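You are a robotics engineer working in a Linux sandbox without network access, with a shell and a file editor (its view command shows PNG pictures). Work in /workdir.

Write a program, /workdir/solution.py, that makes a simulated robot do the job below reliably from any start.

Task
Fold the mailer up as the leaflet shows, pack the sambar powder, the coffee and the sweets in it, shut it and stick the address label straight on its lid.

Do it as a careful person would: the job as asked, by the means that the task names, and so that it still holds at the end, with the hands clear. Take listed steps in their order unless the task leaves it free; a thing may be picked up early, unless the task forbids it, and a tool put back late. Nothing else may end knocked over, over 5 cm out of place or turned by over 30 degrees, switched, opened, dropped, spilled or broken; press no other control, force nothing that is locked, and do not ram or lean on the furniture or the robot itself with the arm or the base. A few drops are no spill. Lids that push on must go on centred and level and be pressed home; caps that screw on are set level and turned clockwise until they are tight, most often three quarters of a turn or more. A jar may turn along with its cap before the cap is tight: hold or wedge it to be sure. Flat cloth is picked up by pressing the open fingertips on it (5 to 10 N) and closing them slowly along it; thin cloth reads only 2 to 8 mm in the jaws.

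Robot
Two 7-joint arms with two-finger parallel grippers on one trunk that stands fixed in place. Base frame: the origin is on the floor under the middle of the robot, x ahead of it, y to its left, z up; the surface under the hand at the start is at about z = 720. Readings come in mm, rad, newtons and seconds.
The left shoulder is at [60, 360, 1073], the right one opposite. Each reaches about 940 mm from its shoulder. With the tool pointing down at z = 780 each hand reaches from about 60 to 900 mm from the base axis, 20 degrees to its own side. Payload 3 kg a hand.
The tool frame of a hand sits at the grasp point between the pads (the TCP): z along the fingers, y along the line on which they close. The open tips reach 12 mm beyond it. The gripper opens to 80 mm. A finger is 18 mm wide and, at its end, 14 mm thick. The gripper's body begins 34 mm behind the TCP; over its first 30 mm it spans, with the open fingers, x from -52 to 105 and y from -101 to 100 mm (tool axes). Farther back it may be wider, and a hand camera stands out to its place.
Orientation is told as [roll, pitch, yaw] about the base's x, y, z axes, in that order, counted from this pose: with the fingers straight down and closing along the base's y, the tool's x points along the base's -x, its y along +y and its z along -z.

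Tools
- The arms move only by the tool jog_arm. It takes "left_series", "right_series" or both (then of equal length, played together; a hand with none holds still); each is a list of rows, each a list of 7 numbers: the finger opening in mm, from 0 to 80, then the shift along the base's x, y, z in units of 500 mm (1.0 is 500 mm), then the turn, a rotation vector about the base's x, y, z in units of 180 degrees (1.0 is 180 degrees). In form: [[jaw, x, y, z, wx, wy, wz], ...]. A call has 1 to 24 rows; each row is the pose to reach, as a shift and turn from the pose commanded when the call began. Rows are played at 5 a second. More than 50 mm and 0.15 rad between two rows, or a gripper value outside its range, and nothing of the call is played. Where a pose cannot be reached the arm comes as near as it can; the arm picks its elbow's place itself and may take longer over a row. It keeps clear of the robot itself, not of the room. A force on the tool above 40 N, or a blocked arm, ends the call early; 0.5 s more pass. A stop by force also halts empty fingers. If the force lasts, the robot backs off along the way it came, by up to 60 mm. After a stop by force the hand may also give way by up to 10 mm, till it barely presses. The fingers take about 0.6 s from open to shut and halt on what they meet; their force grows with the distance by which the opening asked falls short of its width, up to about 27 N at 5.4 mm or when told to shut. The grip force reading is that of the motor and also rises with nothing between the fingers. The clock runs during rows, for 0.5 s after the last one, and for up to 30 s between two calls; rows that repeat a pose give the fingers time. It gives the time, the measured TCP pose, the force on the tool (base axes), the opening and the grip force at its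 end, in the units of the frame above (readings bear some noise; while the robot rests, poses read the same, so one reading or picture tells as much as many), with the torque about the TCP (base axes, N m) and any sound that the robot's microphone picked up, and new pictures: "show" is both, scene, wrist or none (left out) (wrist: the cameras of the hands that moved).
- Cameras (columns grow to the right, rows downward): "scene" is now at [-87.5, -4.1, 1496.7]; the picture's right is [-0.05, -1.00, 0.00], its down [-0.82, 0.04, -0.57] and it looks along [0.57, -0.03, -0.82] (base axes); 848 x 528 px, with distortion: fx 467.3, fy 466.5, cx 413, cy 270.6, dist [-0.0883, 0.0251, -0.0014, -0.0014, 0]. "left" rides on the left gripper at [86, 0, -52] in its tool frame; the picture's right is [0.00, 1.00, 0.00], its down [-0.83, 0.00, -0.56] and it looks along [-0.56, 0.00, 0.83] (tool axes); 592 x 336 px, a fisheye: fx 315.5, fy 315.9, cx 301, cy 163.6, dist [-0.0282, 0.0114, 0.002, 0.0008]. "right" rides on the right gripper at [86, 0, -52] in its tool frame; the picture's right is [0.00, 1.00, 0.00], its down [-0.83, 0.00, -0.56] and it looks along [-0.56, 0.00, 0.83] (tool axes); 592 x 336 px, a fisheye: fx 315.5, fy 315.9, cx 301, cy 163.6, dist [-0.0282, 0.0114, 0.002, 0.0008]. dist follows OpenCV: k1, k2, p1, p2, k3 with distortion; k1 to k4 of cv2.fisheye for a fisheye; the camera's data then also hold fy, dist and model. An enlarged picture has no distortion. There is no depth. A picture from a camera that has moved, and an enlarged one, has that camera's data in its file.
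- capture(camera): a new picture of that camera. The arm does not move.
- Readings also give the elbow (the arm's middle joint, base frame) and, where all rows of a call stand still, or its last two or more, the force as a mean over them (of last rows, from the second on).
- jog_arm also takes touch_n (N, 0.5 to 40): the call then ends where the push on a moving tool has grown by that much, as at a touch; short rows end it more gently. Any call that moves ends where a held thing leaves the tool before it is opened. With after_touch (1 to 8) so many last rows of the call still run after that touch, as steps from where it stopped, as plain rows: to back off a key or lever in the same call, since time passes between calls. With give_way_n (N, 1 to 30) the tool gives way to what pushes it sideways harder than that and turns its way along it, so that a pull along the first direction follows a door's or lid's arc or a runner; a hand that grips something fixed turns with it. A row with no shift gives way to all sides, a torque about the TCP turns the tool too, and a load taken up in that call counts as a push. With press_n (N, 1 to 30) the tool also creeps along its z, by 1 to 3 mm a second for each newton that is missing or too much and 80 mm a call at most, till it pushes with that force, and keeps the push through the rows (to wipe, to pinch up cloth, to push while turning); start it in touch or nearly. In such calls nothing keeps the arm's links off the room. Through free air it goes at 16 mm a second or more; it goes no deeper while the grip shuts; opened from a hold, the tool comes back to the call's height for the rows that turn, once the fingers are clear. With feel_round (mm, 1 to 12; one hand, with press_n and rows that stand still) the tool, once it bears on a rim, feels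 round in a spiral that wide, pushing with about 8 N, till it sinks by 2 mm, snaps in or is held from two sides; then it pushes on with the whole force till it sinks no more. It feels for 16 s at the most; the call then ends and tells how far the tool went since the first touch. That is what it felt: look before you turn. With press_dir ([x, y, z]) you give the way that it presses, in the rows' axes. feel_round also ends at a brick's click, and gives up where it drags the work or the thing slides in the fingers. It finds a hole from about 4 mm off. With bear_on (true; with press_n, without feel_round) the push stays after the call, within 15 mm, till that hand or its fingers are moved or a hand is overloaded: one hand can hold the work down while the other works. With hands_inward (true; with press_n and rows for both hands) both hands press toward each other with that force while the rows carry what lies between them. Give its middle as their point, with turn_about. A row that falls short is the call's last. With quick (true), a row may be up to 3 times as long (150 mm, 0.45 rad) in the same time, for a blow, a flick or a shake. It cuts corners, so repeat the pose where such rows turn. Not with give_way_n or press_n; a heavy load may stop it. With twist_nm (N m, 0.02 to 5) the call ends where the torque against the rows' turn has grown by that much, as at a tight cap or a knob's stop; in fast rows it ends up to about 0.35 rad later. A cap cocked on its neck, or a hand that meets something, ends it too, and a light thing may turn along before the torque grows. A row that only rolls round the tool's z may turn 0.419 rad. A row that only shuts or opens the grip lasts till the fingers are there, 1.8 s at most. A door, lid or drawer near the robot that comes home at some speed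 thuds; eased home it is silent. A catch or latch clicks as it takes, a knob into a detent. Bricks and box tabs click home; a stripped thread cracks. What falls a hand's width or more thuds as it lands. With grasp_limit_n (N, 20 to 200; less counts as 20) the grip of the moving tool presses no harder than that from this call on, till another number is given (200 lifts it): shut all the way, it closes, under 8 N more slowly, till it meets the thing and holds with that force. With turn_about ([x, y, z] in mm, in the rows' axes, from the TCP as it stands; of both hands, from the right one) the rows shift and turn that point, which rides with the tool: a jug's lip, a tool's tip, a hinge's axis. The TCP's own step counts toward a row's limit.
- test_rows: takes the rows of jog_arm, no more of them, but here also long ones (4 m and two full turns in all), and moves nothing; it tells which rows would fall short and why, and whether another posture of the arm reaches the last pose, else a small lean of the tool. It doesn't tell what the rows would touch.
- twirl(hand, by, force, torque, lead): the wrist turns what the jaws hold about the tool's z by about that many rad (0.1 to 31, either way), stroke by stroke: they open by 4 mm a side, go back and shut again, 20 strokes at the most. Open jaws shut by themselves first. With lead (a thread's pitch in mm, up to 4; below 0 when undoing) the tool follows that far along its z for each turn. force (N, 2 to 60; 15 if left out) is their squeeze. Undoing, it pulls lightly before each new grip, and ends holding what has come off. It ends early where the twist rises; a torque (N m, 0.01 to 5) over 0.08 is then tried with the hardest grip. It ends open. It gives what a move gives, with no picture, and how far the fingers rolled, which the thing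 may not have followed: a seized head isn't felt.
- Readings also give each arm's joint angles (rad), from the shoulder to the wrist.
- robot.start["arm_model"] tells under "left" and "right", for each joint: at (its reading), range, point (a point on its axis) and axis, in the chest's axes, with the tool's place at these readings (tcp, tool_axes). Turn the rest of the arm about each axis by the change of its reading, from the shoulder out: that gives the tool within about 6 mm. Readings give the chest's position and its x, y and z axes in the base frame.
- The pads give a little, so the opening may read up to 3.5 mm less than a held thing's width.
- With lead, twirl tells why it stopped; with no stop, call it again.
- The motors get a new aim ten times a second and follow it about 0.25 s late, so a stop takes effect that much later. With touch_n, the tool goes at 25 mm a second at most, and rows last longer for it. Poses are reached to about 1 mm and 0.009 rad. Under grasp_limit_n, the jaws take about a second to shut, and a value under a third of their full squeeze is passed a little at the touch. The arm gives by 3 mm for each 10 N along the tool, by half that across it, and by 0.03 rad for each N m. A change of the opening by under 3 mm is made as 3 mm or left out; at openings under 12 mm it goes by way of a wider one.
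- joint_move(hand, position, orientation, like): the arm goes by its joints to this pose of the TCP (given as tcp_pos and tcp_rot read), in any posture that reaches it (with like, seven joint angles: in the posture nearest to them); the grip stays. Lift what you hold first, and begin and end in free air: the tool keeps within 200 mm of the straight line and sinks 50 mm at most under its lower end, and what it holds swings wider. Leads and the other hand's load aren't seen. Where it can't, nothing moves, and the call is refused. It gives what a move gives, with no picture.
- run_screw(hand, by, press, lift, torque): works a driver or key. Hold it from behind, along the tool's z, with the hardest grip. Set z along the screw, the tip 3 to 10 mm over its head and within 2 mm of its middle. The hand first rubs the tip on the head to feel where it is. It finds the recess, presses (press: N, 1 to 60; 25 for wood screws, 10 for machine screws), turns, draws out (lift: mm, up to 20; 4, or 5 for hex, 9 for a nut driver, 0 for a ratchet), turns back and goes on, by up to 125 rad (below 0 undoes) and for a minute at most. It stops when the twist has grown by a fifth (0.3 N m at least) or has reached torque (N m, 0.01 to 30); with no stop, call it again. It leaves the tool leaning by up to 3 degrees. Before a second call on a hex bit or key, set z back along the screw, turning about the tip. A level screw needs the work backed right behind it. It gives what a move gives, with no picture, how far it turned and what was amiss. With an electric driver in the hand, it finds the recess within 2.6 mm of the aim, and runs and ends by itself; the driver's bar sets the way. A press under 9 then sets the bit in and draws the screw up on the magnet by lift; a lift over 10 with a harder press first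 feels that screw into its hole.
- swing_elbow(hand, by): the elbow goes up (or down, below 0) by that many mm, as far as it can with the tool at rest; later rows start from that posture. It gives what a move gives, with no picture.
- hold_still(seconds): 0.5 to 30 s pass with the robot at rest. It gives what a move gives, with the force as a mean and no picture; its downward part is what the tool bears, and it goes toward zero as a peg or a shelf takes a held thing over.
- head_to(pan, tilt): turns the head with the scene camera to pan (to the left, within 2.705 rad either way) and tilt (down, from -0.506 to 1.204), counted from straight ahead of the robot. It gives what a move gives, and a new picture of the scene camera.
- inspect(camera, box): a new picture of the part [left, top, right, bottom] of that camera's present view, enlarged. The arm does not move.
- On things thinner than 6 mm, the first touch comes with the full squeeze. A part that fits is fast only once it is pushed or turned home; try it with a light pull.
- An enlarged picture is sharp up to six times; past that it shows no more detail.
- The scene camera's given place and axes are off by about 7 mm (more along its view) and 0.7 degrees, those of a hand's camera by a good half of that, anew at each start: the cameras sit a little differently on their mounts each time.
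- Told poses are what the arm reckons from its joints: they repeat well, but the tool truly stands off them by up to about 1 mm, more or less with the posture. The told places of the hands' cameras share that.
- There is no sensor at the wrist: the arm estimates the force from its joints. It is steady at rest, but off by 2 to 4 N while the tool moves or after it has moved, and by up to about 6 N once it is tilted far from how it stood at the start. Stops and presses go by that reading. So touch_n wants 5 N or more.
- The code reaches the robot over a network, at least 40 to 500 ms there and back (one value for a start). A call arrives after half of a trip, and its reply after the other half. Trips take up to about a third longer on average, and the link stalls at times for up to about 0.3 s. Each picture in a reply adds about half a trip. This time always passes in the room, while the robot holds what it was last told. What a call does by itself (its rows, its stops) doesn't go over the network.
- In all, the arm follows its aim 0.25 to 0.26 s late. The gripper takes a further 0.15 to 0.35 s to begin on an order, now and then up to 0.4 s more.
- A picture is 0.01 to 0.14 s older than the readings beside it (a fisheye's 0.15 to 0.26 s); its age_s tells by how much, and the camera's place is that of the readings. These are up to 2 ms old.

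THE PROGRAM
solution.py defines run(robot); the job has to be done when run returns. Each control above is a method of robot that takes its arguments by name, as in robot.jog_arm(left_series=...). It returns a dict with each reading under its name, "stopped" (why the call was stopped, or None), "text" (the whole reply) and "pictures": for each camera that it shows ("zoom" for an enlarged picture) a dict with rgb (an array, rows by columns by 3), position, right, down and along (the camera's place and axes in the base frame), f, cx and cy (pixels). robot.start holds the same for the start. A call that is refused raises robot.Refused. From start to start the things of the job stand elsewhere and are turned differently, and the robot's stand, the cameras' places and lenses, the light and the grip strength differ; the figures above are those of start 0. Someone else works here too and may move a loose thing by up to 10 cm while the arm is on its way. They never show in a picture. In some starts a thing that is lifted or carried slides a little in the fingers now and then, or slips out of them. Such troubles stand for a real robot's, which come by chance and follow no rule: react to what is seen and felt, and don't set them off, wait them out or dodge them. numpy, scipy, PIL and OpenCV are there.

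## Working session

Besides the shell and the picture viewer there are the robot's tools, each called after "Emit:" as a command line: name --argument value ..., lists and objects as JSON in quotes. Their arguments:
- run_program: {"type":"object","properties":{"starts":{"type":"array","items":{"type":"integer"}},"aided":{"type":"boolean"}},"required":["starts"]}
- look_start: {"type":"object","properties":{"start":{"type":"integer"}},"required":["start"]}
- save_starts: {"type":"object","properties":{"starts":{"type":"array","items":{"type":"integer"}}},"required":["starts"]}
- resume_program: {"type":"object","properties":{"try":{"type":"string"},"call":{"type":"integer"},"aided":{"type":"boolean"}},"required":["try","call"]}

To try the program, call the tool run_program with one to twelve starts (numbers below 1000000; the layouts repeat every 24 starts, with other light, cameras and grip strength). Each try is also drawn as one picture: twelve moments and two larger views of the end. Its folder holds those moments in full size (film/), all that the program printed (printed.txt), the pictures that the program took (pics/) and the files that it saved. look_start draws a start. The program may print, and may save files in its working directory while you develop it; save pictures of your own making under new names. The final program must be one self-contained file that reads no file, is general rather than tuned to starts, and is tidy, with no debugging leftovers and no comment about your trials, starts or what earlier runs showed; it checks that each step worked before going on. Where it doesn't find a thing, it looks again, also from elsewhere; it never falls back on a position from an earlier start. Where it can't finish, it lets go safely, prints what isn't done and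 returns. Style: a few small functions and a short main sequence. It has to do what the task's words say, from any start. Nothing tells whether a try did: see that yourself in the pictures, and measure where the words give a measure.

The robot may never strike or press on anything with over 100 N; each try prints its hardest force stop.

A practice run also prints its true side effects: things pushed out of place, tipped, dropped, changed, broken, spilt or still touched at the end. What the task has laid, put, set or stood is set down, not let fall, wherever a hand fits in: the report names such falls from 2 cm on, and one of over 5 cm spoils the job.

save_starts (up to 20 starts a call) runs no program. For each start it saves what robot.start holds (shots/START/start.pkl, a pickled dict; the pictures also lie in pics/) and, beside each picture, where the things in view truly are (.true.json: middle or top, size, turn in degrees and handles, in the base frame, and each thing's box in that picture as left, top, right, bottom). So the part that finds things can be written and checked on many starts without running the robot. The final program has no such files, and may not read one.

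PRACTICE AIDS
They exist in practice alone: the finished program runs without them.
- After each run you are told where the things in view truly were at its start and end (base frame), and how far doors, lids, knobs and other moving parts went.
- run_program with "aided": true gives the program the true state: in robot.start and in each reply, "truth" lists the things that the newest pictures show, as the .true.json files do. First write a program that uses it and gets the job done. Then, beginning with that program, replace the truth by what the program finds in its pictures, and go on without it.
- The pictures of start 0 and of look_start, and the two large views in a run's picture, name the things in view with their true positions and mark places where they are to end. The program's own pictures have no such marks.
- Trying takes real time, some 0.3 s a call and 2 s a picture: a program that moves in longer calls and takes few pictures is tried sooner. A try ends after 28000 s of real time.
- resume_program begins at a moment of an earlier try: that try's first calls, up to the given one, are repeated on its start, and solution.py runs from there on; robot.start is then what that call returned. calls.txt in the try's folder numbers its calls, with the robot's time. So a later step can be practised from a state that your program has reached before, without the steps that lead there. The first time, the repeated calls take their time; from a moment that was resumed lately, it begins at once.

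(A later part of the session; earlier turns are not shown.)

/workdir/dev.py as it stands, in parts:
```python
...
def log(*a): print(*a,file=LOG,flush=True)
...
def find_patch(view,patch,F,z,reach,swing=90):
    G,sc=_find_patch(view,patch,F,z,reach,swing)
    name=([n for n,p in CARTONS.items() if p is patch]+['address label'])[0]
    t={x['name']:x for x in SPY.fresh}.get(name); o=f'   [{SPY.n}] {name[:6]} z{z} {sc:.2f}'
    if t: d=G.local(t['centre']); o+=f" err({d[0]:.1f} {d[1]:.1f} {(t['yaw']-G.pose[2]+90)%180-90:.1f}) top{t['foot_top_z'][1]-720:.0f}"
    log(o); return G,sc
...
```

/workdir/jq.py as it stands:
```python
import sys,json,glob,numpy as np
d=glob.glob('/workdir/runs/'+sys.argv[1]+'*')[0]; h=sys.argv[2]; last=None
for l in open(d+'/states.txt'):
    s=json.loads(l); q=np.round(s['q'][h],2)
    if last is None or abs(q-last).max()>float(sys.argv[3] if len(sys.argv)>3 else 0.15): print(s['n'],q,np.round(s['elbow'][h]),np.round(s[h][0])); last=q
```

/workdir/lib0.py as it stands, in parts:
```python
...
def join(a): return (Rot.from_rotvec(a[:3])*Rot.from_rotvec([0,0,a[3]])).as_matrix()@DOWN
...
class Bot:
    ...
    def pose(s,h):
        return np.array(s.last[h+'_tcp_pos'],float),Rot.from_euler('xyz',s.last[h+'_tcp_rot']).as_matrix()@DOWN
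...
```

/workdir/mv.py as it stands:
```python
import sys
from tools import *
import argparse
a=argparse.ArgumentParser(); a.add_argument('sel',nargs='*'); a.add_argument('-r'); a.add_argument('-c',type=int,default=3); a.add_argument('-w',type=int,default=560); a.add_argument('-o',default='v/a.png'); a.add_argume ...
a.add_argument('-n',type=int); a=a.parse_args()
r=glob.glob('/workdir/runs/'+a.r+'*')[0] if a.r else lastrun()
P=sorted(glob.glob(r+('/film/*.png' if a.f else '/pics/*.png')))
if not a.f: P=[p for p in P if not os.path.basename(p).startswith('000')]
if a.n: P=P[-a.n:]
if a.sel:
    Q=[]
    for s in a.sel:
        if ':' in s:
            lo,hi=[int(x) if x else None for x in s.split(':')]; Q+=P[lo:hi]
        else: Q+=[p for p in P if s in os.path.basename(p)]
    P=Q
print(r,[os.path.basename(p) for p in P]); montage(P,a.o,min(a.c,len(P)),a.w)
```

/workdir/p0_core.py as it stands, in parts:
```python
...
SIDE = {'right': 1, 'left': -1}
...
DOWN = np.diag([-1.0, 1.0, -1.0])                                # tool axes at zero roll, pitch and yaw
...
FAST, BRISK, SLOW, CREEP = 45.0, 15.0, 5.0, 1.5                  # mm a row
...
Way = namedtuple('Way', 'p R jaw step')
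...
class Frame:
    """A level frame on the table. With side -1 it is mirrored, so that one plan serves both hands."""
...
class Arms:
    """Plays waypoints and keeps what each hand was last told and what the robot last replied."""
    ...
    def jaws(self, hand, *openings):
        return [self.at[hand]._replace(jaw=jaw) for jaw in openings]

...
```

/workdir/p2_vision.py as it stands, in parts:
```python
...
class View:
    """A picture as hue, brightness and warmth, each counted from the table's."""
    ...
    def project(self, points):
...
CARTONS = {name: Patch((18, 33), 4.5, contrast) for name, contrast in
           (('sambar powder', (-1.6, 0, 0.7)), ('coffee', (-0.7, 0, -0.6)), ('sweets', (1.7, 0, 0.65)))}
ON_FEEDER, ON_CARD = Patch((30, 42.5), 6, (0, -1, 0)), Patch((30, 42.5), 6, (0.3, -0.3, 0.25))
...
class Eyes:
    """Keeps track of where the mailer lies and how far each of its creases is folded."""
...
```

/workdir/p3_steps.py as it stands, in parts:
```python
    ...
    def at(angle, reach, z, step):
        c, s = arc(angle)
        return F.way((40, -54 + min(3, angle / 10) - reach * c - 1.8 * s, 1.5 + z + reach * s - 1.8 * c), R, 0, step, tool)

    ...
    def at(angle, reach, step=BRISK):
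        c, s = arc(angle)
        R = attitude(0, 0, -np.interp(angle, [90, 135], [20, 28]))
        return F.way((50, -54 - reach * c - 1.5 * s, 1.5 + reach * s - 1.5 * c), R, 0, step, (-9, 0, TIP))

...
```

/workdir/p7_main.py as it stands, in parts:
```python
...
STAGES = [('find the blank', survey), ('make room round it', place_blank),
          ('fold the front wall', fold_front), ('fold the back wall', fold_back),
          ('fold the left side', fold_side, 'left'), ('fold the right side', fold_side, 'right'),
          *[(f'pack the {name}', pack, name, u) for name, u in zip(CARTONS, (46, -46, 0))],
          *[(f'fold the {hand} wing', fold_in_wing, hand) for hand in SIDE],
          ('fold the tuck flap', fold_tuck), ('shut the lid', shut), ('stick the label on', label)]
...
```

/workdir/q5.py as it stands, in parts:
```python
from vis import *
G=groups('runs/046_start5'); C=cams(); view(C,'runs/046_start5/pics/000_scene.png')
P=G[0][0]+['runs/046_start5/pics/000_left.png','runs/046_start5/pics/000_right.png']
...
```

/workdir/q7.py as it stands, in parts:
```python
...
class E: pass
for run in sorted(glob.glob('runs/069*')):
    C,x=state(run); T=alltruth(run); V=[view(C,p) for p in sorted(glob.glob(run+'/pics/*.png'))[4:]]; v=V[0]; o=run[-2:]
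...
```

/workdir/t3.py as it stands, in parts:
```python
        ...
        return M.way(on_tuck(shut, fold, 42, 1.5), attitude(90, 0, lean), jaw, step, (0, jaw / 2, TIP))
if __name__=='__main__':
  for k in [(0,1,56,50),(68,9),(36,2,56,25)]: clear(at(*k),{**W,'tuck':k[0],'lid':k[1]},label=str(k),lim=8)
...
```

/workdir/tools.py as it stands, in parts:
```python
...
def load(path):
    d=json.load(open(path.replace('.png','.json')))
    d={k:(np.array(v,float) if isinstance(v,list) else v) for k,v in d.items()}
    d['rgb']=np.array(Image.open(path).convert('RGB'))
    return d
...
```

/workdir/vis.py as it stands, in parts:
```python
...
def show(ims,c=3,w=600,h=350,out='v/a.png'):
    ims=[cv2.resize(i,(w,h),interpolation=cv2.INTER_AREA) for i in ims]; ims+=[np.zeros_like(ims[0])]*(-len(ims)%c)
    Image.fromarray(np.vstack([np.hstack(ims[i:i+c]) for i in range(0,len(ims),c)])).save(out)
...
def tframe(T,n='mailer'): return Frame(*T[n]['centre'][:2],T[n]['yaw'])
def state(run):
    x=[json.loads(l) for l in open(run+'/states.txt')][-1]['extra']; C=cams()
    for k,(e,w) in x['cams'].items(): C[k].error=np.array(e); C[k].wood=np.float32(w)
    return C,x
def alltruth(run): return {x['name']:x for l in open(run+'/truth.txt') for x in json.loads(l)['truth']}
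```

```bash
cd /workdir && cat > kin.py <<'E'
"""kinematic stand-in for the robot: min-norm IK along the rows"""
import vis
from vis import *
import pickle
ST=pickle.load(open('/workdir/shots/5/start.pkl','rb')); AM={h:{k:np.array(v,float) for k,v in m.items()} for h,m in ST['arm_model'].items() if h in SIDE}
I3=np.eye(3)
def skew(a): return np.array([[0,-a[2],a[1]],[a[2],0,-a[0]],[-a[1],a[0],0]])
for m in AM.values():
    m['axis']/=np.linalg.norm(m['axis'],axis=1,keepdims=True); m['K']=np.array([skew(a) for a in m['axis']]); m['K2']=m['K']@m['K']
def fk(hand,q):
    m=AM[hand]; d=np.asarray(q)-m['at']; Q=I3+np.sin(d)[:,None,None]*m['K']+(1-np.cos(d))[:,None,None]*m['K2']
    R=I3; t=np.array([0,0,1073.]); A=np.empty((7,3)); P=np.empty((7,3))
    for i in range(7):
        A[i]=R@m['axis'][i]; P[i]=R@m['point'][i]+t; R=R@Q[i]; t=P[i]-R@m['point'][i]
    tcp=R@m['tcp']+t; r=tcp-P
    J=np.vstack([(A[:,[1,2,0]]*r[:,[2,0,1]]-A[:,[2,0,1]]*r[:,[1,2,0]]).T/1000,A.T*PAR['wr']])
    return tcp,R@m['tool_axes'].T,J,P
PAR=dict(wr=0.3,lam=1e-4,k=0.0,W=np.ones(7))
def ik(hand,p0,R0,q,n=25):
    rg=AM[hand]['range']; q=np.array(q,float)
    for i in range(n):
        p,R,J,P=fk(hand,q); D=R0@R.T; e=np.r_[(p0-p)/1000,PAR['wr']*0.5*np.array([D[2,1]-D[1,2],D[0,2]-D[2,0],D[1,0]-D[0,1]])]
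        if np.linalg.norm(e)<2e-4: break
        W=PAR['W'].copy()
        for _ in range(2):
            dq=W*(J.T@np.linalg.solve((J*W)@J.T+PAR['lam']*np.eye(6),e)); out=((q<=rg[:,0])&(dq<0))|((q>=rg[:,1])&(dq>0))
            if not out.any(): break
            W[out]=0
        q=np.clip(q+dq*min(1,0.1/np.abs(dq).max()),rg[:,0],rg[:,1])
    return q,np.linalg.norm(e)*1000,P
class Bot:
    class Refused(Exception): pass
    def __init__(s,st):
        s.start=ST; s.r=dict(ST); s.r['text']='click'; s.t=0; s.held=2.7; s.n=st['n']; s.q={h:np.array(st['q'][h]) for h in SIDE}; s.rows=[]; s.calls={}
        s.arms=Arms(s); s.arms.at={h:Way(np.array(st[h][0]),np.array(st[h][1]),st[h][2],FAST) for h in SIDE}; s.w=dict(s.arms.at); s.P={h:fk(h,s.q[h])[3] for h in SIDE}
    def out(s):
        s.r=dict(s.r); s.r['t']=s.t; s.n+=1; s.calls[s.n]=dict(s.q)
        for h in SIDE: s.r[h+'_elbow']=s.P[h][3]; s.r[h+'_joint angles']=s.q[h]
        return s.r
    def jog_arm(s,**kw):
        if 'grasp_limit_n' in kw: s.held=43.5 if kw['grasp_limit_n']==20 else 2.7
        H=[h for h in SIDE if h+'_series' in kw]; at=dict(s.w); n=len(kw[H[0]+'_series'])
        import sys; f=sys._getframe(1)
        while f.f_code.co_name in('play','move','move_both','move_carton'): f=f.f_back
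        for i in range(n):
            for h in H:
                a=np.array(kw[h+'_series'][i]); w=s.w[h]=Way(at[h].p+500*a[1:4],Rotation.from_rotvec(a[4:]*np.pi).as_matrix()@at[h].R,a[0],0)
                q0=s.q[h]; s.q[h],e,s.P[h]=ik(h,w.p,w.R,q0); s.r[h+'_finger_gap']=max(s.held,a[0])
                s.rows.append(dict(step=f.f_code.co_name,n=s.n+1,hand=h,q=s.q[h],dq=np.abs(s.q[h]-q0).max(),e=e,P=dict(s.P),w=dict(s.w)))
        s.t+=n*0.2+0.7; return s.out()
    def hold_still(s,seconds): s.t+=seconds; return s.out()
    def capture(s,**kw): s.t+=0.2; return s.out()
    def inspect(s,**kw): r=s.capture(); r['pictures']['zoom']=r['pictures']['scene']; return r
    def slide(s,h,score,n=150):
        for _ in range(n):
            N=np.linalg.svd(fk(h,s.q[h])[2])[2][-1]; C=[ik(h,s.w[h].p,s.w[h].R,s.q[h]+d*N) for d in(0,0.05,-0.05)]
            k=min(range(3),key=lambda k:score(C[k][0],C[k][2]))
            if k==0: break
            s.q[h],_,s.P[h]=C[k]
    def swing_elbow(s,hand,by):
        z=s.P[hand][3][2]+by; s.slide(hand,lambda q,P:abs(P[3][2]-z)); s.t+=2; return s.out()
    def joint_move(s,hand,position,orientation,like):
        w=s.w[hand]=Way(np.array(position),Rotation.from_euler('xyz',orientation).as_matrix()@DOWN,0,0)
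        s.q[hand],e,s.P[hand]=ik(hand,w.p,w.R,like,100); s.slide(hand,lambda q,P:np.linalg.norm(q-like)); s.t+=3; return s.out()
class FakeEyes(Eyes):
    S=None
    def __init__(s,bot,x,room):
        n=bot.n; Eyes.__init__(s,bot); bot.n=n; s.M=Frame(*x['M']); s.folds=dict(x['folds']); s.room=room
    def view(s,name): s.robot.n+=2; return getattr(s,'scene',None) or View(s.cameras[name],ST['pictures'][name])
    def look(s,*a):
        s.robot.t+=3; s.robot.n+=5
        if s.S and s.robot.n in s.S: s.M=Frame(*s.S[s.robot.n]['extra']['M'])
        return s.M
def states(run): return {s['n']:s for s in map(json.loads,open(run+'/states.txt'))}
E
cat > k1.py <<'E'
from kin import *
for run in ('runs/070_start24','runs/070_start29'):
    S=states(run); b=Bot(S[26]); e=FakeEyes(b,S[26]['extra'],np.load(run+'/room.npy')); e.S=S; t=time.time()
    for st in STAGES[1:5]: st[1](b.arms,e,*st[2:])
    print(run,time.time()-t)
    for h in SIDE:
      last=0
      for n,q in b.calls.items():
        if n in S and np.abs(q[h]-last).max()>0.9: print(n,h[0],q[h],q[h]-S[n]['q'][h]); last=q[h]
E
python3 k1.py 2>&1 | tail -60
```

```text
runs/070_start24 1.6169304847717285
32 r [-0.53  0.69  0.73  2.51 -1.39  0.45  1.7 ] [ 0.03  0.   -0.03 -0.01  0.   -0.02  0.  ]
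34 r [-0.93  0.53  1.16  2.49 -0.9   0.63  0.79] [ 0.02 -0.02 -0.02  0.    0.03 -0.02 -0.02]
35 r [-1.92  0.71  1.67  2.83 -0.74  0.49  0.72] [-0.   -0.03  0.01  0.    0.04 -0.01 -0.02]
52 r [ 0.18  0.52  0.34  2.53 -0.81  0.2   2.04] [-0.26  0.04  0.18 -0.05 -0.42  0.08  0.31]
61 r [ 1.38  0.62 -0.85  2.51 -0.95 -0.1   1.96] [-0.07 -0.01 -0.01 -0.07 -0.41  0.03  0.34]
64 r [ 1.14 -0.59 -1.35  2.9  -0.55  0.39  0.64] [-0.07  0.21  0.15  0.04  0.38 -0.14 -0.26]
83 r [ 2.11 -0.88 -2.05  1.99 -0.41  0.61  0.46] [ 0.1   0.21 -0.14  0.03  0.33 -0.12 -0.2 ]
89 r [ 1.94 -1.28 -1.68  2.22 -0.76  0.82 -0.5 ] [-0.01 -0.15  0.04 -0.03 -0.18  0.09  0.11]
108 r [ 1.21 -0.76 -1.48  2.86 -0.85  0.5   0.84] [ 0.04 -0.13 -0.09 -0.03 -0.23  0.1   0.16]
119 r [ 2.32 -0.94 -2.13  2.44 -1.58  0.5   0.2 ] [ 1.1  -0.49 -0.83 -0.59 -0.81  0.26  0.54]
32 l [ 0.55  0.78  0.05  1.88 -0.07  0.48  0.39] [ 0.    0.01 -0.   -0.   -0.   -0.01  0.  ]
76 l [ 0.47  0.63  0.27  2.09 -0.19  0.41 -1.01] [-0.02  0.    0.02 -0.   -0.02  0.01  0.02]
87 l [0.56 0.76 0.18 1.88 0.33 0.56 0.13] [-0.02  0.01  0.02  0.   -0.01 -0.01  0.  ]
93 l [ 0.16  0.73  0.28  2.04 -0.03  0.37 -1.47] [-0.01  0.01  0.01 -0.   -0.02 -0.    0.01]
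108 l [ 0.1   0.26  0.23  2.23  0.51  0.71 -0.37] [ 0.  0. -0. -0.  0.  0. -0.]
runs/070_start29 1.6118230819702148
32 r [-0.69  1.06  1.    2.22 -1.43  0.83  0.77] [ 0.01  0.   -0.01 -0.   -0.   -0.01  0.  ]
52 r [ 0.02  0.62  0.6   2.48 -1.11  0.35  2.04] [-0.21  0.07  0.18 -0.03 -0.22  0.11  0.15]
61 r [ 1.59  0.78 -0.96  2.42 -1.12 -0.28  2.04] [-0.    0.05 -0.06 -0.09 -0.4  -0.01  0.39]
64 r [ 0.67 -0.11 -0.43  2.71  0.68  0.54 -0.36] [ 0.12 -0.01 -0.12  0.   -0.03 -0.01  0.02]
83 r [ 0.53  0.61 -0.38  1.73  0.94  0.97 -0.41] [ 0.09  0.02 -0.11 -0.    0.07  0.04 -0.03]
89 r [ 0.49  0.3  -0.13  2.05  0.92  1.08 -1.68] [ 0.14  0.   -0.15 -0.01  0.04  0.03 -0.02]
106 r [ 0.67 -0.2  -0.43  2.46 -0.11  0.86 -1.27] [ 0.22 -0.01 -0.22  0.   -0.05 -0.    0.04]
108 r [ 0.7  -0.12 -0.45  2.72  0.67  0.53 -0.36] [ 0.2  -0.01 -0.2   0.01 -0.03 -0.02  0.02]
119 r [ 1.11  0.46 -0.32  2.42  1.3   0.33 -2.01] [ 0.25  0.03 -0.24 -0.02  0.12  0.09 -0.07]
32 l [ 0.63  0.56 -0.05  2.37  0.13  0.21  1.02] [ 0.    0.01 -0.   -0.    0.   -0.01 -0.  ]
35 l [ 0.33 -0.12 -0.07  2.73  0.74  0.55 -0.39] [ 0.03  0.   -0.02 -0.   -0.02 -0.    0.02]
46 l [0.51 0.83 0.07 1.76 0.58 0.97 0.61] [ 0.    0.01 -0.   -0.    0.   -0.01 -0.  ]
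65 l [ 0.31 -0.12 -0.04  2.74  0.75  0.55 -0.38] [ 0.03  0.   -0.03 -0.   -0.02 -0.    0.01]
93 l [ 0.17  0.52  0.25  2.51  0.57  0.06 -1.73] [-0.02  0.01  0.01 -0.   -0.02 -0.01  0.01]
108 l [ 0.22 -0.13  0.04  2.75  0.78  0.55 -0.39] [ 0.02  0.   -0.02 -0.   -0.    0.    0.01]
134 l [ 0.24  0.52  0.26  2.31  1.49  0.46 -2.53] [-0.01  0.    0.01 -0.   -0.   -0.   -0.01]
135 l [ 1.    0.73 -0.2   1.82  2.86 -0.18 -1.98] [ 0.38  0.19 -0.29 -0.33  0.14 -0.29  0.39]
137 l [-0.75  0.57  1.16  2.2   2.86 -0.58 -2.6 ] [-1.2   0.39  0.81 -0.2   0.63 -0.56 -0.78]
```

```bash
cd /workdir
python3 - <<'E' 2>&1 | tail
import os; os.chdir('/workdir')
from vis import *
ims=[]
for run in sorted(glob.glob('runs/069*')):
    C,x=state(run); v=view(C,run+'/pics/000_scene.png') if os.path.exists(run+'/pics/000_scene.png') else view(C,sorted(glob.glob(run+'/pics/*scene.png'))[0])
    im=v.picture['rgb'].copy()
    for y,c in((600,(0,255,0)),(800,(255,255,0)),(1000,(255,0,0)),(-800,(255,255,0))):
        cv2.polylines(im,[np.int32(v.project(np.array([(x,y,720) for x in range(200,901,100)])))],False,c,2)
    cv2.putText(im,run[-2:],(400,500),0,1,(255,255,255),2); ims.append(im)
show(ims,4,424,264)
E
grep -h "leant\|wall" runs/05*/printed.txt runs/06*/log.txt runs/05*/log.txt | cut -c1-200 | sort | uniq | head; cat runs/059*/log.txt | cut -c1-200; python3 jq.py 059 left 0.1
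```

```text
  [184] || the left forearm leant on something, up to 10 N
[130] leant t=243 |l F(-1 1 7) g2.7 |r F(4 -2 3) g11.7 | BW=84 FW=90 LBE=-8 RBE=90 RFE=90 RIW=113 ROW=90 RWT=67 M(471 -19 721 -97)
[219.0, 494.0, 1325.0] [-1.107, 0.644, 1.557, 2.531, -0.923, 0.848, 1.168]
sambar powder 43.5 [-0.3  0.2 -1.8]
[216] down t=373 |l F(1 1 -2) g43.5 |r F(0 1 -2) g0.0 | BW=89 FW=90 LFE=90 LIW=90 RBE=90 RFE=90 RIW=90 ROW=90 RWT=89 M(470 -88 721 -90)
[221] put t=379 |l F(-0 1 -1) g72.2 |r F(0 -1 -3) g0.0 | LBE=90 LFE=90 LIW=90 LOW=90 LWT=90 RFE=90 ROW=90 RWT=89 M(470 -89 721 -90)
[48.  1. 12.] -179.0 0
coffee 43.5 [ 1.  -0.6 -3. ]
  [226] STOP stopped in row 4 (left hand): the force on the tool passed its limit at 60 N (the readings are from after the 
TROUBLE stopped in row 4 (left hand): the force on the tool passed its limit at 60 N (the readings are from 
[229] end t=393 |l F(-1 -1 10) g43.5 |r F(2 -1 -2) g0.0 | BW=90 LBE=90 LIW=90 LOW=90 LWT=89 ROW=90 RWT=89 M(388 -175 722 -69)
206 [-1.09  1.17  1.6   2.48 -1.29  1.27  1.36] [ 268.  578. 1199.] [440. 143. 902.]
208 [-1.11  0.64  1.56  2.53 -0.92  0.85  1.17] [ 219.  494. 1325.] [440. 143. 902.]
210 [-1.13  0.72  0.84  2.44 -1.45  0.55  1.74] [ 223.  558. 1275.] [493. 396. 750.]
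212 [-1.19  0.63  0.93  2.49 -1.33  0.54  1.66] [ 205.  546. 1299.] [493. 396. 780.]
213 [-0.23  0.93  1.07  2.08 -1.26  0.61  1.68] [ 347.  353. 1229.] [ 446. -106.  842.]
214 [-0.05  1.12  0.88  1.88 -1.39  0.54  1.66] [ 370.  312. 1163.] [ 470. -130.  751.]
218 [-0.89  0.7   1.37  2.5  -1.06  0.8   1.31] [ 259.  476. 1305.] [430. 112. 862.]
222 [-0.91  0.8   0.84  2.26 -1.31  0.64  1.8 ] [ 271.  532. 1253.] [557. 341. 750.]
225 [-0.08  0.92  1.04  1.9  -1.09  1.22  1.46] [ 342.  310. 1230.] [470. -48. 814.]
```

View /workdir/v/a.png

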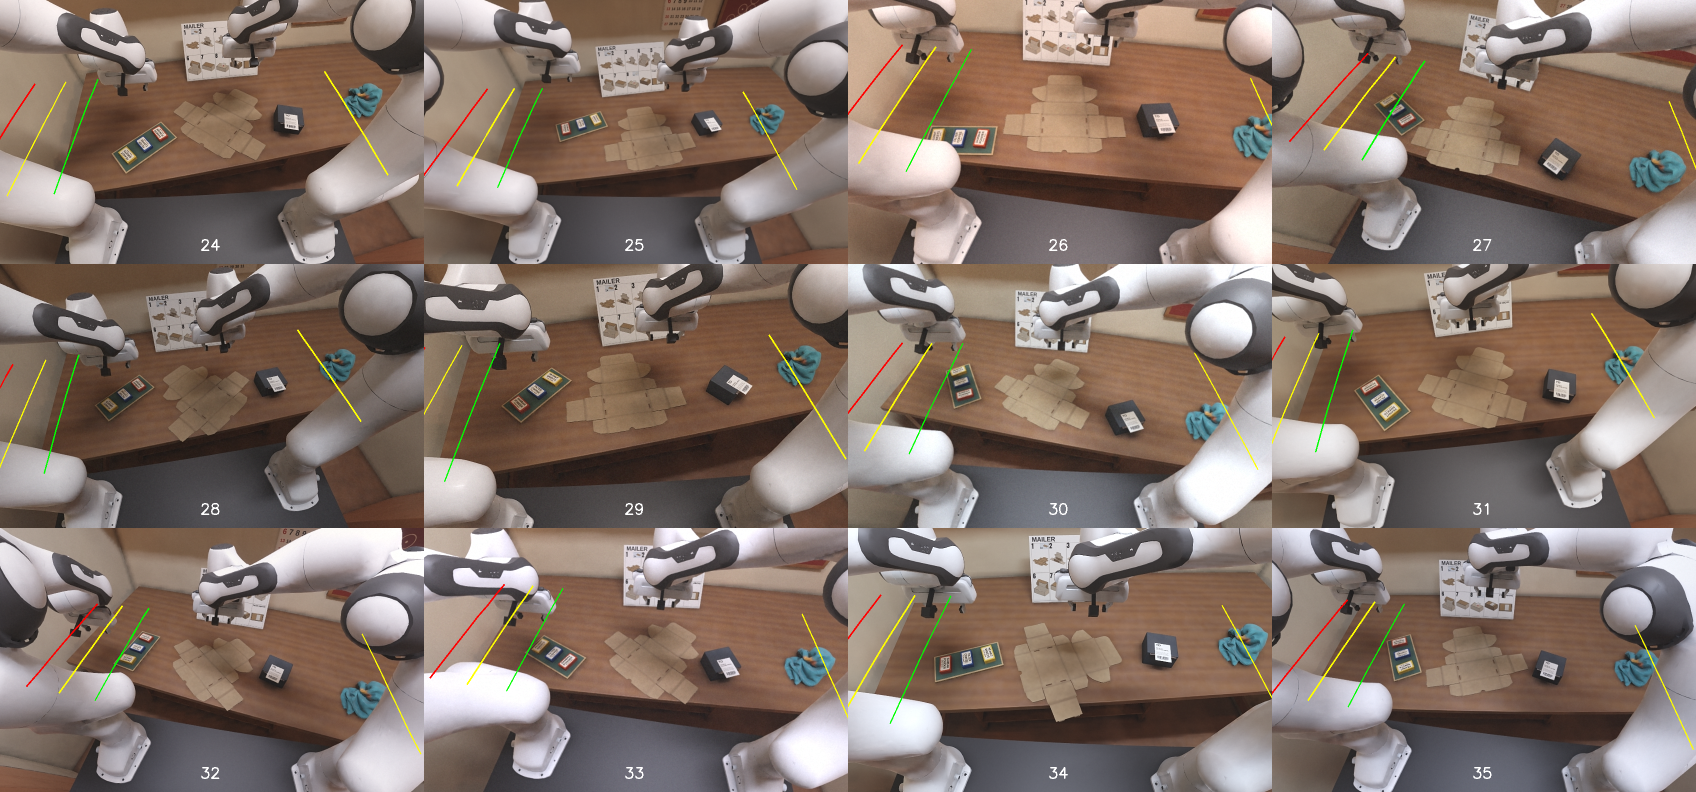

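```bash
cd /workdir && cat > k2.py <<'E'
"""kinematic check of all stages on the known layouts: k2.py [first last] [starts...]"""
from kin import *
import sys
from multiprocessing import Pool
def seg(a,b,n): return np.linspace(a,b,n)
def body(P,w):
    f=w.p-100*w.R[:,2]; c=w.p-62*w.R[:,2]
    pts=np.vstack([seg(P[3],P[4],8),seg(P[4],w.p-207*w.R[:,2],3),seg(w.p-207*w.R[:,2],f,4),seg(c-60*w.R[:,1],c+60*w.R[:,1],5),[w.p]])
    return pts,np.r_[[95]*8,95,80,70,70,66,62,60,[55]*5,30]
def apart(r):
    (a,ra),(b,rb)=(body(r['P'][h],r['w'][h]) for h in SIDE)
    return (np.linalg.norm(a[:,None]-b,axis=2)-ra[:,None]-rb).min()
def simulate(k,first=1,last=99):
    run=f'runs/069_start{k}'; S=states(run); s=S[max(S)]; T=alltruth(run)
    def fp(view,patch,F,z,reach,swing=90):
        if swing<90 or patch is ON_CARD: return F,0.9
        name=([n for n,p in CARTONS.items() if p is patch]+['address label'])[0]; G=tframe(T,name)
        return Frame(*G.pose[:2],(G.pose[2]-90*(name in CARTONS)-F.pose[2]+90)%180-90+F.pose[2]),0.9
    vis.find_patch=fp
    b=Bot(s); e=FakeEyes(b,s['extra'],np.load(run+'/room.npy')); places=[]
    for st in STAGES[1:last+1]:
        st[1](b.arms,e,*st[2:])
        if st[1] in(place_blank,fold_side): places.append(e.M.pose.round().astype(int))
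        if STAGES.index(st)<first: b.rows=[]
    return b,e,places
def job(k):
    b,e,places=simulate(k,FIRST,LAST); F={}
    def flag(r,tag,v,worse=max):
        d=F.setdefault(r['step']+'.'+r['hand'][0],{}); d[tag]=worse(d.get(tag,v),v)
    for r in b.rows:
        q=r['q']; rg=AM[r['hand']]['range']
        if r['e']>2: flag(r,'ERR',r['e'])
        if q[3]>2.96: flag(r,'q4',q[3])
        if q[3]<0.75: flag(r,'q4',q[3],min)
        for j in(0,1,2,4,5,6):
            if q[j]>rg[j,1]-0.1: flag(r,f'q{j+1}',q[j])
            if q[j]<rg[j,0]+0.1: flag(r,f'q{j+1}',q[j],min)
        if r['dq']>0.45: flag(r,'dq',r['dq'])
        a=apart(r)
        if a<10: flag(r,'gap',a,min)
        if r['hand']=='left' and r['P']['left'][3][1]>max(500,r['w']['left'].p[1]+40): flag(r,'ely',r['P']['left'][3][1])
        if r['P'][r['hand']][3][2]<1020: flag(r,'elz',r['P'][r['hand']][3][2],min)
    return k,places,F
if __name__=='__main__':
    FIRST,LAST=map(int,sys.argv[1:3]) if len(sys.argv)>2 else (1,99)
    R=Pool(2).map(job,list(map(int,sys.argv[3:])) or range(24,36)); steps={}
    print(' '.join(f"{k}:{'/'.join(','.join(map(str,p)) for p in P)}" for k,P,_ in R))
    for k,_,F in R:
        for s,d in F.items():
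            for t,v in d.items(): steps.setdefault(s,{}).setdefault(t,[]).append((k,v))
    for s,d in steps.items(): print(s,' | '.join(t+' '+' '.join(f'{k}:{v:.3g}' if abs(v)>20 or t[0] in'qd' else f'{k}:{v:.0f}' for k,v in L[:5])+(f' +{len(L)-5}' if len(L)>5 else '') for t,L in d.items()))
E
export OMP_NUM_THREADS=1 OPENBLAS_NUM_THREADS=1; time python3 k2.py 2>&1 | tail -50
```

```text
24:520,-90,-105/520,-90,-110/470,-130,-90 25:450,-50,-90/440,-40,-85/470,-120,-90 26:470,40,-90/490,40,-95/470,0,-90 27:440,140,-95/510,90,-85/470,100,-90 28:460,-80,-90/440,-100,-85/470,-100,-90 29:470,0,-90/460,-60,-90/470,0,-90 30:470,60,-90/500,30,-85/470,20,-90 31:440,-40,-90/480,-60,-90/470,0,-90 32:470,120,-90/440,120,-90/470,80,-90 33:450,60,-85/510,60,-95/470,20,-90 34:510,-20,-90/430,-60,-80/470,0,-90 35:480,90,-95/470,70,-115/470,50,-90
pry_front.r q7 24:2.08 25:2.08 26:2 27:2.08 28:2.05 +5 | gap 24:-3 26:8 27:1 29:6 30:-11 +4 | dq 25:0.496 28:0.54
crease_front.r q7 24:2.08 25:2.08 26:2.08 27:2.08 28:2.08 +7 | dq 24:0.552 25:0.678 26:0.981 27:0.676 28:0.726 +7 | gap 24:-0 25:-0 26:-0 27:-0 28:-0 +7 | q6 25:-0.493 28:-0.576
crease_back.r q1 24:2.8 25:2.86 28:2.81 31:2.85 | ERR 26:8 27:12 30:16 32:39.3 33:269 +2 | q4 26:0.397 27:0.45 29:0.7 30:0.416 32:0.374 +3 | dq 26:0.7 27:0.618 29:0.496 30:0.5 32:0.709 +3 | gap 27:1 | q2 33:1.72 34:1.73 | elz 33:1e+03
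hold_front.r q4 24:2.97 25:2.99 28:2.98 29:3.01 31:3.01 +2 | ERR 26:36.3 29:79.6 30:35.6 32:30.9 33:362 +1 | q5 26:2.86 29:2.86 30:2.86 32:2.86 | q6 26:-0.576 29:-0.576 30:-0.576 32:-0.576 | q7 26:-3.65 30:-3.65 32:-3.65 | dq 29:0.556 | q1 29:2.86 | q2 33:1.73 34:1.73 | elz 33:1e+03 | gap 33:-49.6 34:-47.7
push_back_ear.l gap 24:-47.8 25:-58.6 26:-47.8 27:-62.8 28:-47.8 +7 | q5 25:2.86 26:2.86 29:2.86 30:2.86 31:2.86 +3 | q6 25:-0.49 26:-0.576 28:-0.576 29:-0.576 30:-0.576 +3 | ERR 26:38.8 28:5 30:35.9 31:36.1 32:42.4 +1 | q3 27:2.86 | ely 32:512 | dq 34:0.485
push_front_ear.l gap 24:-11 25:-12 26:-11 27:-11 28:-11 +7 | q5 25:2.86 26:2.86 29:2.86 30:2.86 31:2.86 +3 | q6 25:-0.514 26:-0.576 29:-0.576 30:-0.576 31:-0.576 +3 | ERR 26:42.8 30:9 31:36.1 32:42.5 33:48.4 | q3 27:2.82 | ely 32:512
raise_side.l gap 24:-11 25:-11 26:-11 27:-11 28:-11 +7 | q5 25:2.86 26:2.86 29:2.86 30:2.86 31:2.86 +3 | q6 25:-0.576 26:-0.576 29:-0.576 30:-0.576 31:-0.576 +3 | ERR 25:41 26:48 29:52.6 30:42.6 31:58.2 +3 | q7 26:-3.65 30:-3.65 31:-3.61 32:-3.65 33:-3.65 | ely 30:525 32:576 33:525
roll_side.l gap 24:-14 25:-32.6 26:-14 27:-14 28:-14 +7 | q5 25:2.86 26:2.86 29:2.86 30:2.86 31:2.86 +3 | q6 25:-0.576 26:-0.576 29:-0.576 30:-0.576 31:-0.576 +3 | ERR 25:31.3 26:51.6 29:43.6 30:36 31:49.5 +3 | ely 32:536 | dq 34:0.475
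let_go.r q4 24:2.99 28:2.99 29:3.01 33:0.105 34:0.105 +1 | q6 26:-0.576 29:-0.576 30:-0.576 32:-0.576 | q7 26:-3.65 30:-3.65 32:-3.65 | ERR 26:36.2 29:79.6 30:52 32:34.3 33:368 +1 | q5 26:2.86 29:2.86 30:2.86 32:2.86 | q1 29:2.86 | q2 33:1.73 34:1.73 | elz 33:1.01e+03 | gap 33:-24.6 34:-18
push_back_ear.r gap 24:-47.8 25:-58.7 26:-152 27:-47.8 28:-47.8 +7 | q2 25:-1.73 28:-1.73 31:-1.73 33:1.73 34:1.73 | elz 25:988 28:989 31:989 33:942 34:964 | q5 26:2.86 29:2.86 30:2.86 32:2.86 | q6 26:-0.576 29:-0.576 30:-0.576 32:-0.576 | ERR 26:10 29:84.3 30:19 32:36.1 33:299 +1 | q1 29:2.86 | dq 32:0.567 33:0.453 34:0.867 35:0.494 | q4 33:0.105 34:0.105
push_front_ear.r gap 24:-11 25:-19 26:-94 27:-11 28:-11 +7 | q2 25:-1.73 28:-1.73 31:-1.73 33:1.73 34:1.73 | elz 25:1e+03 28:1e+03 31:1e+03 | q5 26:2.86 29:2.86 30:2.86 32:2.86 | q6 26:-0.576 29:-0.576 30:-0.576 32:-0.576 | ERR 26:35.5 29:52.5 30:37.8 32:57.2 33:279 +1 | q1 29:2.86 | dq 29:0.666 | q4 33:0.105 34:0.105
raise_side.r gap 24:-11 25:-59.1 26:-87.4 27:-11 28:-11 +7 | q2 25:-1.73 28:-1.73 31:-1.73 33:1.73 34:1.73 | elz 25:991 28:991 31:992 33:1e+03 | q5 26:2.86 29:2.86 30:2.86 32:2.86 | q6 26:-0.576 29:-0.576 30:-0.576 32:-0.576 | ERR 26:83.2 29:103 30:89.3 32:109 33:274 +1 | q1 29:2.86 | q4 33:0.105 34:0.105
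roll_side.r gap 24:-14 25:-59.8 26:-105 27:-14 28:-14 +7 | q2 25:-1.72 28:-1.72 31:-1.72 33:1.73 34:1.73 | elz 25:1.01e+03 28:1.01e+03 31:1.01e+03 33:1.01e+03 34:1e+03 | q5 26:2.86 29:2.86 30:2.86 32:2.86 | q6 26:-0.576 29:-0.576 30:-0.576 32:-0.576 | ERR 26:76 29:125 30:83.2 32:106 33:279 +1 | q1 29:2.86 | q4 33:0.105 34:0.105
seek.l q4 24:3.04 27:2.98 35:2.98 | dq 24:0.552 25:1.67 26:0.571 27:0.826 29:1.63 +5 | ely 24:568 30:503 | q1 24:-2.84 25:-2.86 26:-2.78 27:-2.86 29:-2.86 +3 | q3 24:2.86 25:2.86 27:2.8 29:2.86 30:2.79 +2 | ERR 25:118 26:66.5 29:119 30:186 31:82.2 +3 | q5 25:2.86 26:2.86 29:2.86 30:2.86 31:2.86 +3 | q6 25:-0.576 26:-0.576 29:-0.576 30:-0.576 31:-0.576 +3 | q7 30:-3.65 31:-3.65 33:-3.65
put.l gap 24:-97.2 25:-95.5 26:-140 28:-62.8 29:-50.3 +6 | q4 24:2.99 | q3 24:2.8 25:2.86 29:2.86 30:2.86 32:2.86 +1 | ERR 25:166 26:82.7 29:211 30:166 31:82.7 +3 | q1 25:-2.86 29:-2.86 30:-2.86 32:-2.86 | q5 25:2.86 26:2.86 29:2.86 30:2.86 31:2.86 +3 | q6 25:-0.576 26:-0.576 29:-0.576 30:-0.576 31:-0.576 +3 | dq 29:0.596 30:0.492 32:0.755 | q7 30:-3.65 31:-3.59
pack.l gap 24:-78.5 25:-91.9 26:-124 28:-81 29:-36 +6 | ERR 25:138 26:71.4 29:143 30:123 31:71.4 +3 | q3 25:2.86 29:2.86 30:2.86 32:2.86 34:2.86 | q5 25:2.86 26:2.86 29:2.86 30:2.86 31:2.86 +3 | q6 25:-0.576 26:-0.576 29:-0.576 30:-0.576 31:-0.576 +3 | dq 29:1.68 30:1.74 32:1.73 34:1.68 | q1 32:-2.86 | ely 32:504 35:508
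pick.l dq 24:0.524 | q7 24:2.08 30:-3.65 31:-3.65 33:-3.61 | q4 24:3.02 | ERR 25:108 29:124 30:171 31:10 32:108 +1 | q1 25:-2.86 29:-2.86 30:-2.86 32:-2.86 | q3 25:2.86 29:2.86 30:2.81 32:2.82 34:2.86 | q5 25:2.86 29:2.86 30:2.86 32:2.86 33:2.8 +1 | q6 25:-0.576 29:-0.576 30:-0.576 31:-0.576 32:-0.576 +2 | ely 30:519
hold_front.l q3 24:2.86 25:2.86 | gap 24:-26.7 25:-37.1 26:-133 28:1 29:-23 +6 | q5 25:2.86 26:2.86 29:2.86 30:2.86 31:2.86 +3 | q6 25:-0.531 26:-0.576 29:-0.576 30:-0.576 31:-0.576 +3 | ERR 25:119 26:45.4 29:35.3 30:35.7 31:35.3 +3 | q4 26:3.01 27:3.04 29:2.96 30:3.04 31:2.96 +3 | q7 26:-3.65 29:-3.65 30:-3.65 31:-3.65 32:-3.65 +2 | dq 27:0.688 28:0.633 | ely 32:546 33:568
fold_wing.r gap 24:-3 25:-14 26:-122 29:-13 30:-123 +5 | q2 24:-1.73 25:-1.73 26:1.7 28:-1.73 29:-1.7 +5 | elz 24:997 25:996 26:1.01e+03 28:996 29:1.01e+03 +3 | q7 25:2.07 28:2.08 31:2.08 | q5 26:2.86 29:2.86 30:2.86 32:2.86 | q6 26:-0.576 29:-0.576 30:-0.576 32:-0.576 | ERR 26:55.6 29:55.6 30:48.9 32:38.7 33:325 +1 | q4 33:0.105 34:0.105 | q3 33:2.86 34:2.86
let_go.l q3 24:2.86 25:2.86 | q6 25:-0.576 26:-0.576 29:-0.576 30:-0.576 31:-0.576 +3 | gap 25:-57.8 26:-77.5 30:-76.4 32:-78.2 33:-76.4 +2 | q7 25:-3.65 26:-3.65 29:-3.65 30:-3.65 31:-3.65 +3 | ERR 25:125 26:36.2 29:36.2 30:37 31:36.2 +3 | q5 25:2.86 26:2.86 29:2.86 30:2.86 31:2.86 +3 | q4 27:3.04 35:3.03 | dq 27:0.588 | ely 27:503
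fold_wing.l q3 24:2.76 25:2.86 | ERR 25:139 26:55.6 29:55.6 30:62.6 31:55.6 +3 | q5 25:2.86 26:2.86 29:2.86 30:2.86 31:2.86 +3 | dq 25:1.78 | q6 26:-0.576 29:-0.576 30:-0.576 31:-0.576 32:-0.576 +2 | ely 26:614 29:614 30:623 31:614 32:646 +2 | q2 26:1.7 29:1.7 30:1.69 31:1.7 32:1.65 +2 | elz 26:1.01e+03 29:1.01e+03 30:1.01e+03 31:1.01e+03 33:1.01e+03 +1 | gap 26:-9 30:-7 32:1 33:-51.5 34:-52.1
crease_tuck.r q2 24:-1.73 25:-1.73 26:1.73 28:-1.73 29:-1.73 +5 | elz 24:986 25:986 26:1e+03 28:986 29:1e+03 +3 | ERR 26:60.1 29:60.1 30:55.6 32:44.7 33:330 +1 | q5 26:2.86 29:2.86 30:2.86 32:2.86 | q6 26:-0.576 29:-0.576 30:-0.576 32:-0.576 | q7 31:2.01 | dq 32:1.26 | q4 33:0.105 34:0.105 | q3 33:2.86 34:2.86
peel_label.r elz 24:1.01e+03 27:942 31:970 | ERR 26:114 27:507 29:290 30:121 31:44.8 +2 | q5 26:2.86 29:2.86 30:2.86 | q6 26:-0.576 29:-0.576 30:-0.576 | q4 27:0.105 31:3.04 32:3.04 33:0.105 34:0.105 +1 | q2 27:1.73 31:-1.73 33:1.73 34:1.73 | dq 27:0.613 | q7 29:-3.65 | q3 33:2.79 34:2.86
stick_label.r elz 24:1.02e+03 27:942 35:992 | gap 24:-20.8 25:-20.8 26:-20.8 27:-20.8 28:-20.8 +7 | q5 26:2.8 29:2.8 30:2.8 | q2 26:1.64 27:1.73 29:-1.64 30:1.63 33:1.73 +2 | q6 26:-0.532 29:-0.532 30:-0.485 31:-0.528 | ERR 27:333 33:360 34:363 | q4 27:0.105 33:0.105 34:0.105 | dq 27:0.525 | q7 31:2.01 | q3 33:2.86 34:2.86
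stick_label.l q3 24:2.86 25:2.86 | gap 24:-19 25:-19 26:-19 27:-19 28:-19 +7 | ERR 26:35.4 29:35.4 30:26.1 31:35.4 32:32.3 +2 | q6 26:-0.576 29:-0.576 30:-0.576 31:-0.576 32:-0.576 +2 | q7 26:-3.65 29:-3.65 30:-3.65 31:-3.65 32:-3.65 +2 | q5 26:2.86 29:2.86 30:2.86 31:2.86 32:2.86 +2
lift_back.r q2 25:-1.73 28:-1.73 31:-1.73 | elz 25:1e+03 28:1e+03 31:1e+03 | gap 27:3
swing_back.r q2 25:-1.67 28:-1.67 31:-1.67
carry.l q6 25:-0.576 26:-0.52 29:-0.528 30:-0.522 31:-0.533 +3 | gap 25:-57.8 26:-77.5 30:-76.4 32:-78.2 33:-76.4 +2 | q7 26:-3.65 30:-3.57 32:-3.65 33:-3.65 | ely 32:517
label.l q3 25:2.83 | ERR 26:37.6 29:37.6 30:38.3 31:37.6 32:44 +2 | q5 26:2.86 29:2.86 30:2.86 31:2.86 32:2.86 +2 | q6 26:-0.576 29:-0.576 30:-0.576 31:-0.576 32:-0.576 +2 | q7 26:-3.65 29:-3.65 30:-3.65 31:-3.65 32:-3.65 +2 | ely 32:510
shut_lid.r q5 26:2.86 29:2.86 30:2.86 | q6 26:-0.576 29:-0.576 30:-0.576 | ERR 26:275 27:305 29:275 30:275 31:13 +2 | q7 26:-3.65 29:-3.65 30:-3.65 | q4 27:0.105 32:0.699 33:0.105 34:0.105 | dq 27:0.465 | elz 27:1.02e+03 | q2 27:1.67 33:1.73 34:1.73 | gap 27:-17 33:-23 34:-18 | q1 29:2.86 31:2.86 | q3 33:2.86 34:2.86
seek.r ERR 26:103 27:389 29:151 30:66.5 33:387 +1 | q5 26:2.86 29:2.86 30:2.86 | q6 26:-0.576 29:-0.576 30:-0.576 | dq 26:0.806 29:0.508 30:0.521 | q4 27:0.105 31:3.03 33:0.105 34:0.105 35:2.96 | q7 29:-3.65
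label.r ERR 26:70 27:478 29:252 30:67.1 31:17 +2 | q5 26:2.86 29:2.86 30:2.86 | q6 26:-0.576 29:-0.576 30:-0.576 35:-0.489 | q4 27:0.105 31:3.02 33:0.105 34:0.105 | q2 27:1.73 31:-1.73 33:1.73 34:1.73 35:-1.73 | elz 27:942 31:964 35:1.01e+03 | dq 27:0.608 | q7 31:2.08 | q3 33:2.86 34:2.86
drag.l q4 27:2.99 | q7 28:2.06 | gap 34:-5
place_blank.l dq 27:0.474
carry.r q1 29:2.86 | ERR 33:262 34:322 | q4 33:0.105 34:0.105 | q2 33:1.73 34:1.73 | elz 33:1.01e+03
lift_back.l q1 33:2.86
fold_back.l ely 33:577
fold_back.r ERR 33:309 34:295 | q4 33:0.105 34:0.105
drag.r gap 34:-7 | q7 34:2.08
real	0m27.598s
user	0m46.300s
sys	0m5.479s
```

```bash
cd /workdir && cat >> kin.py <<'E'
def seg(a,b,n): return np.linspace(a,b,n)
_HP=np.array([(0,y,-55) for y in np.linspace(-80,80,7)]+[(0,y,-78) for y in np.linspace(-65,65,5)]+[(-36,0,-62),(91,0,-67),(55,0,-70)]+[(0,0,z) for z in(-120,-150,-180,-210,-240)],float)
_HR=np.r_[[22]*7,[31]*5,19,20,12,44,44,45,45,45]
NAMES=['palm']*12+['block','cam','cam']+['l7']*5+['fing']*2+['l6']*4+['bulge']*4+['fore']*5
def body(hand,q,jaw,sg=1):
    p,R,J,P=fk(hand,q); A=J[3:].T/PAR['wr']; W=P[5]; side=sg*A[5]; up=A[4]*np.sign(A[4]@(P[3]-W))
    pts=np.vstack([_HP@R.T+p,[p+s*(jaw/2+7)*R[:,1] for s in(-1,1)],seg(W,W+80*side,4),seg(W+80*side+40*up,W+70*side+200*up,4),seg(W+210*up,W+384*up,5)])
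    return pts,np.r_[_HR,12,12,[50]*4,[30]*4,[60]*5]
def apart(q,jaws,sg=-1):
    (a,ra),(b,rb)=(body(h,q[h],jaws[h],sg) for h in SIDE); D=np.linalg.norm(a[:,None]-b,axis=2)-ra[:,None]-rb; i,j=np.unravel_index(D.argmin(),D.shape)
    return D.min(),NAMES[i],NAMES[j]
E
grep -l "meet the other" runs/*/log.txt; python3 - <<'E' 2>&1 | tail -30
from kin import *
import re
for f in sorted(glob.glob('runs/*/states.txt')):
    run=f[:-11]; S=states(run)
    for l in open(run+'/log.txt'):
        if 'meet the other' in l:
            n=int(re.search(r'\[(\d+)\]',l)[1])
            if n in S and 'q' in S[n]: s=S[n]; print(run,n,[apart(s['q'],{h:s[h][2] for h in SIDE},sg) for sg in(1,-1)])
    ok=sorted((*apart(s['q'],{h:s[h][2] for h in SIDE}),n) for n,s in S.items() if 'q' in s)
    if ok and ok[0][0]<35: print('  min',run,ok[0])
E
```

```text
runs/009_start5/log.txt
runs/016_start5/log.txt
runs/029_start5/log.txt
runs/044_start0/log.txt
runs/044_start1/log.txt
runs/044_start11/log.txt
runs/044_start2/log.txt
runs/044_start6/log.txt
runs/044_start9/log.txt
runs/046_start5/log.txt
runs/060_start5/log.txt
runs/070_start29/log.txt
runs/044_start11 4 [(np.float64(75.29554368755589), 'palm', 'l6'), (np.float64(13.292746878028822), 'palm', 'l6')]
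  min runs/044_start11 (np.float64(13.292746878028822), 'palm', 'l6', 4)
runs/044_start2 1 [(np.float64(17.682008587629213), 'palm', 'palm'), (np.float64(17.682008587629213), 'palm', 'palm')]
  min runs/044_start2 (np.float64(17.682008587629213), 'palm', 'palm', 1)
runs/044_start6 1 [(np.float64(13.172836618845082), 'palm', 'l7'), (np.float64(6.675612180691218), 'palm', 'l6')]
  min runs/044_start6 (np.float64(6.675612180691218), 'palm', 'l6', 1)
runs/044_start9 1 [(np.float64(-2.104803819757322), 'palm', 'l7'), (np.float64(-2.104803819757322), 'palm', 'l7')]
  min runs/044_start9 (np.float64(-2.104803819757322), 'palm', 'l7', 1)
  min runs/045_start1 (np.float64(3.632572153121572), 'block', 'cam', 24)
  min runs/045_start2 (np.float64(3.901488995853562), 'block', 'cam', 19)
  min runs/045_start6 (np.float64(2.793669998264903), 'block', 'cam', 15)
runs/046_start5 40 [(np.float64(84.58785553733887), 'palm', 'l6'), (np.float64(13.540083953838632), 'palm', 'l6')]
  min runs/046_start5 (np.float64(2.4548924488952935), 'block', 'cam', 21)
  min runs/047_start5 (np.float64(1.9381569810116375), 'block', 'cam', 25)
  min runs/052_start5 (np.float64(19.237813454229183), 'palm', 'l7', 102)
  min runs/053_start5 (np.float64(23.439134074517625), 'palm', 'block', 123)
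  min runs/054_start5 (np.float64(11.794340282844395), 'palm', 'block', 90)
  min runs/055_start5 (np.float64(17.110174815034796), 'palm', 'block', 128)
  min runs/056_start5 (np.float64(26.35138318938276), 'palm', 'block', 129)
  min runs/057_start5 (np.float64(21.685953402693087), 'palm', 'block', 141)
  min runs/058_start5 (np.float64(-3.541012966051582), 'palm', 'palm', 164)
runs/060_start5 256 [(np.float64(6.881451729672776), 'palm', 'l7'), (np.float64(6.881451729672776), 'palm', 'l7')]
  min runs/060_start5 (np.float64(6.881451729672776), 'palm', 'l7', 256)
  min runs/066_start5 (np.float64(16.17492875997261), 'fing', 'palm', 356)
  min runs/067_start5 (np.float64(19.729933013812563), 'fing', 'fing', 353)
  min runs/070_start24 (np.float64(2.1149303188227364), 'block', 'cam', 61)
  min runs/070_start26 (np.float64(2.476512063499605), 'block', 'cam', 62)
runs/070_start29 135 [(np.float64(-28.99340424368529), 'l6', 'l6'), (np.float64(35.01681767474186), 'block', 'palm')]
runs/070_start29 137 [(np.float64(11.225232247082218), 'l6', 'palm'), (np.float64(75.03967211533805), 'l6', 'palm')]
  min runs/070_start29 (np.float64(1.617571874268016), 'block', 'cam', 62)
```

```bash
cd /workdir && sed -i 's/(body(h,q\[h\],jaws\[h\],sg) for h in SIDE)/(body(h,q[h],jaws[h],sg*SIDE[h]) for h in SIDE)/' kin.py && python3 - <<'E' 2>&1 | tail -30
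from kin import *
print(AM['left']['axis'][5],AM['right']['axis'][5])
for run,n in(('044_start11',4),('046_start5',40),('070_start29',135),('070_start29',137)):
    s=states('runs/'+run)[n]; print(run,n,[(round(d),a,b) for d,a,b in[apart(s['q'],{h:s[h][2] for h in SIDE},sg) for sg in(1,-1)]],np.array(s['q']['right']),np.array(s['q']['left']))
E
python3 mv.py -r 070_start29 -w 400 -c 4 -n 12 | tail -1
```

```text
[ 0.21  0.98 -0.  ] [-0.26  0.97 -0.  ]
044_start11 4 [(13, 'palm', 'l6'), (75, 'palm', 'l6')] [ 0.53  0.3   0.1   1.89 -0.03  0.96  0.66] [0.09 0.71 0.33 2.07 0.55 0.71 0.7 ]
046_start5 40 [(14, 'palm', 'l6'), (85, 'palm', 'l6')] [ 2.68 -0.85 -1.91  2.02 -0.44  1.24  1.11] [-0.    0.57  0.38  2.42  0.39  0.13 -1.75]
070_start29 135 [(11, 'l6', 'l6'), (32, 'l6', 'l6')] [ 0.77  0.38 -0.04  2.52  1.3   0.22 -2.11] [ 0.62  0.54  0.09  2.15  2.72  0.11 -2.38]
070_start29 137 [(11, 'l6', 'palm'), (75, 'l6', 'palm')] [ 0.77  0.38 -0.04  2.52  1.3   0.22 -2.11] [ 0.45  0.18  0.35  2.4   2.23 -0.01 -1.82]
/workdir/runs/070_start29 ['135_right.png', '137_left.png', '138_zoom.png', '140_right.png', '142_left.png', '143_zoom.png', '148_right.png', '150_left.png', '151_zoom.png', '156_right.png', '159_left.png', '160_zoom.png']
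```

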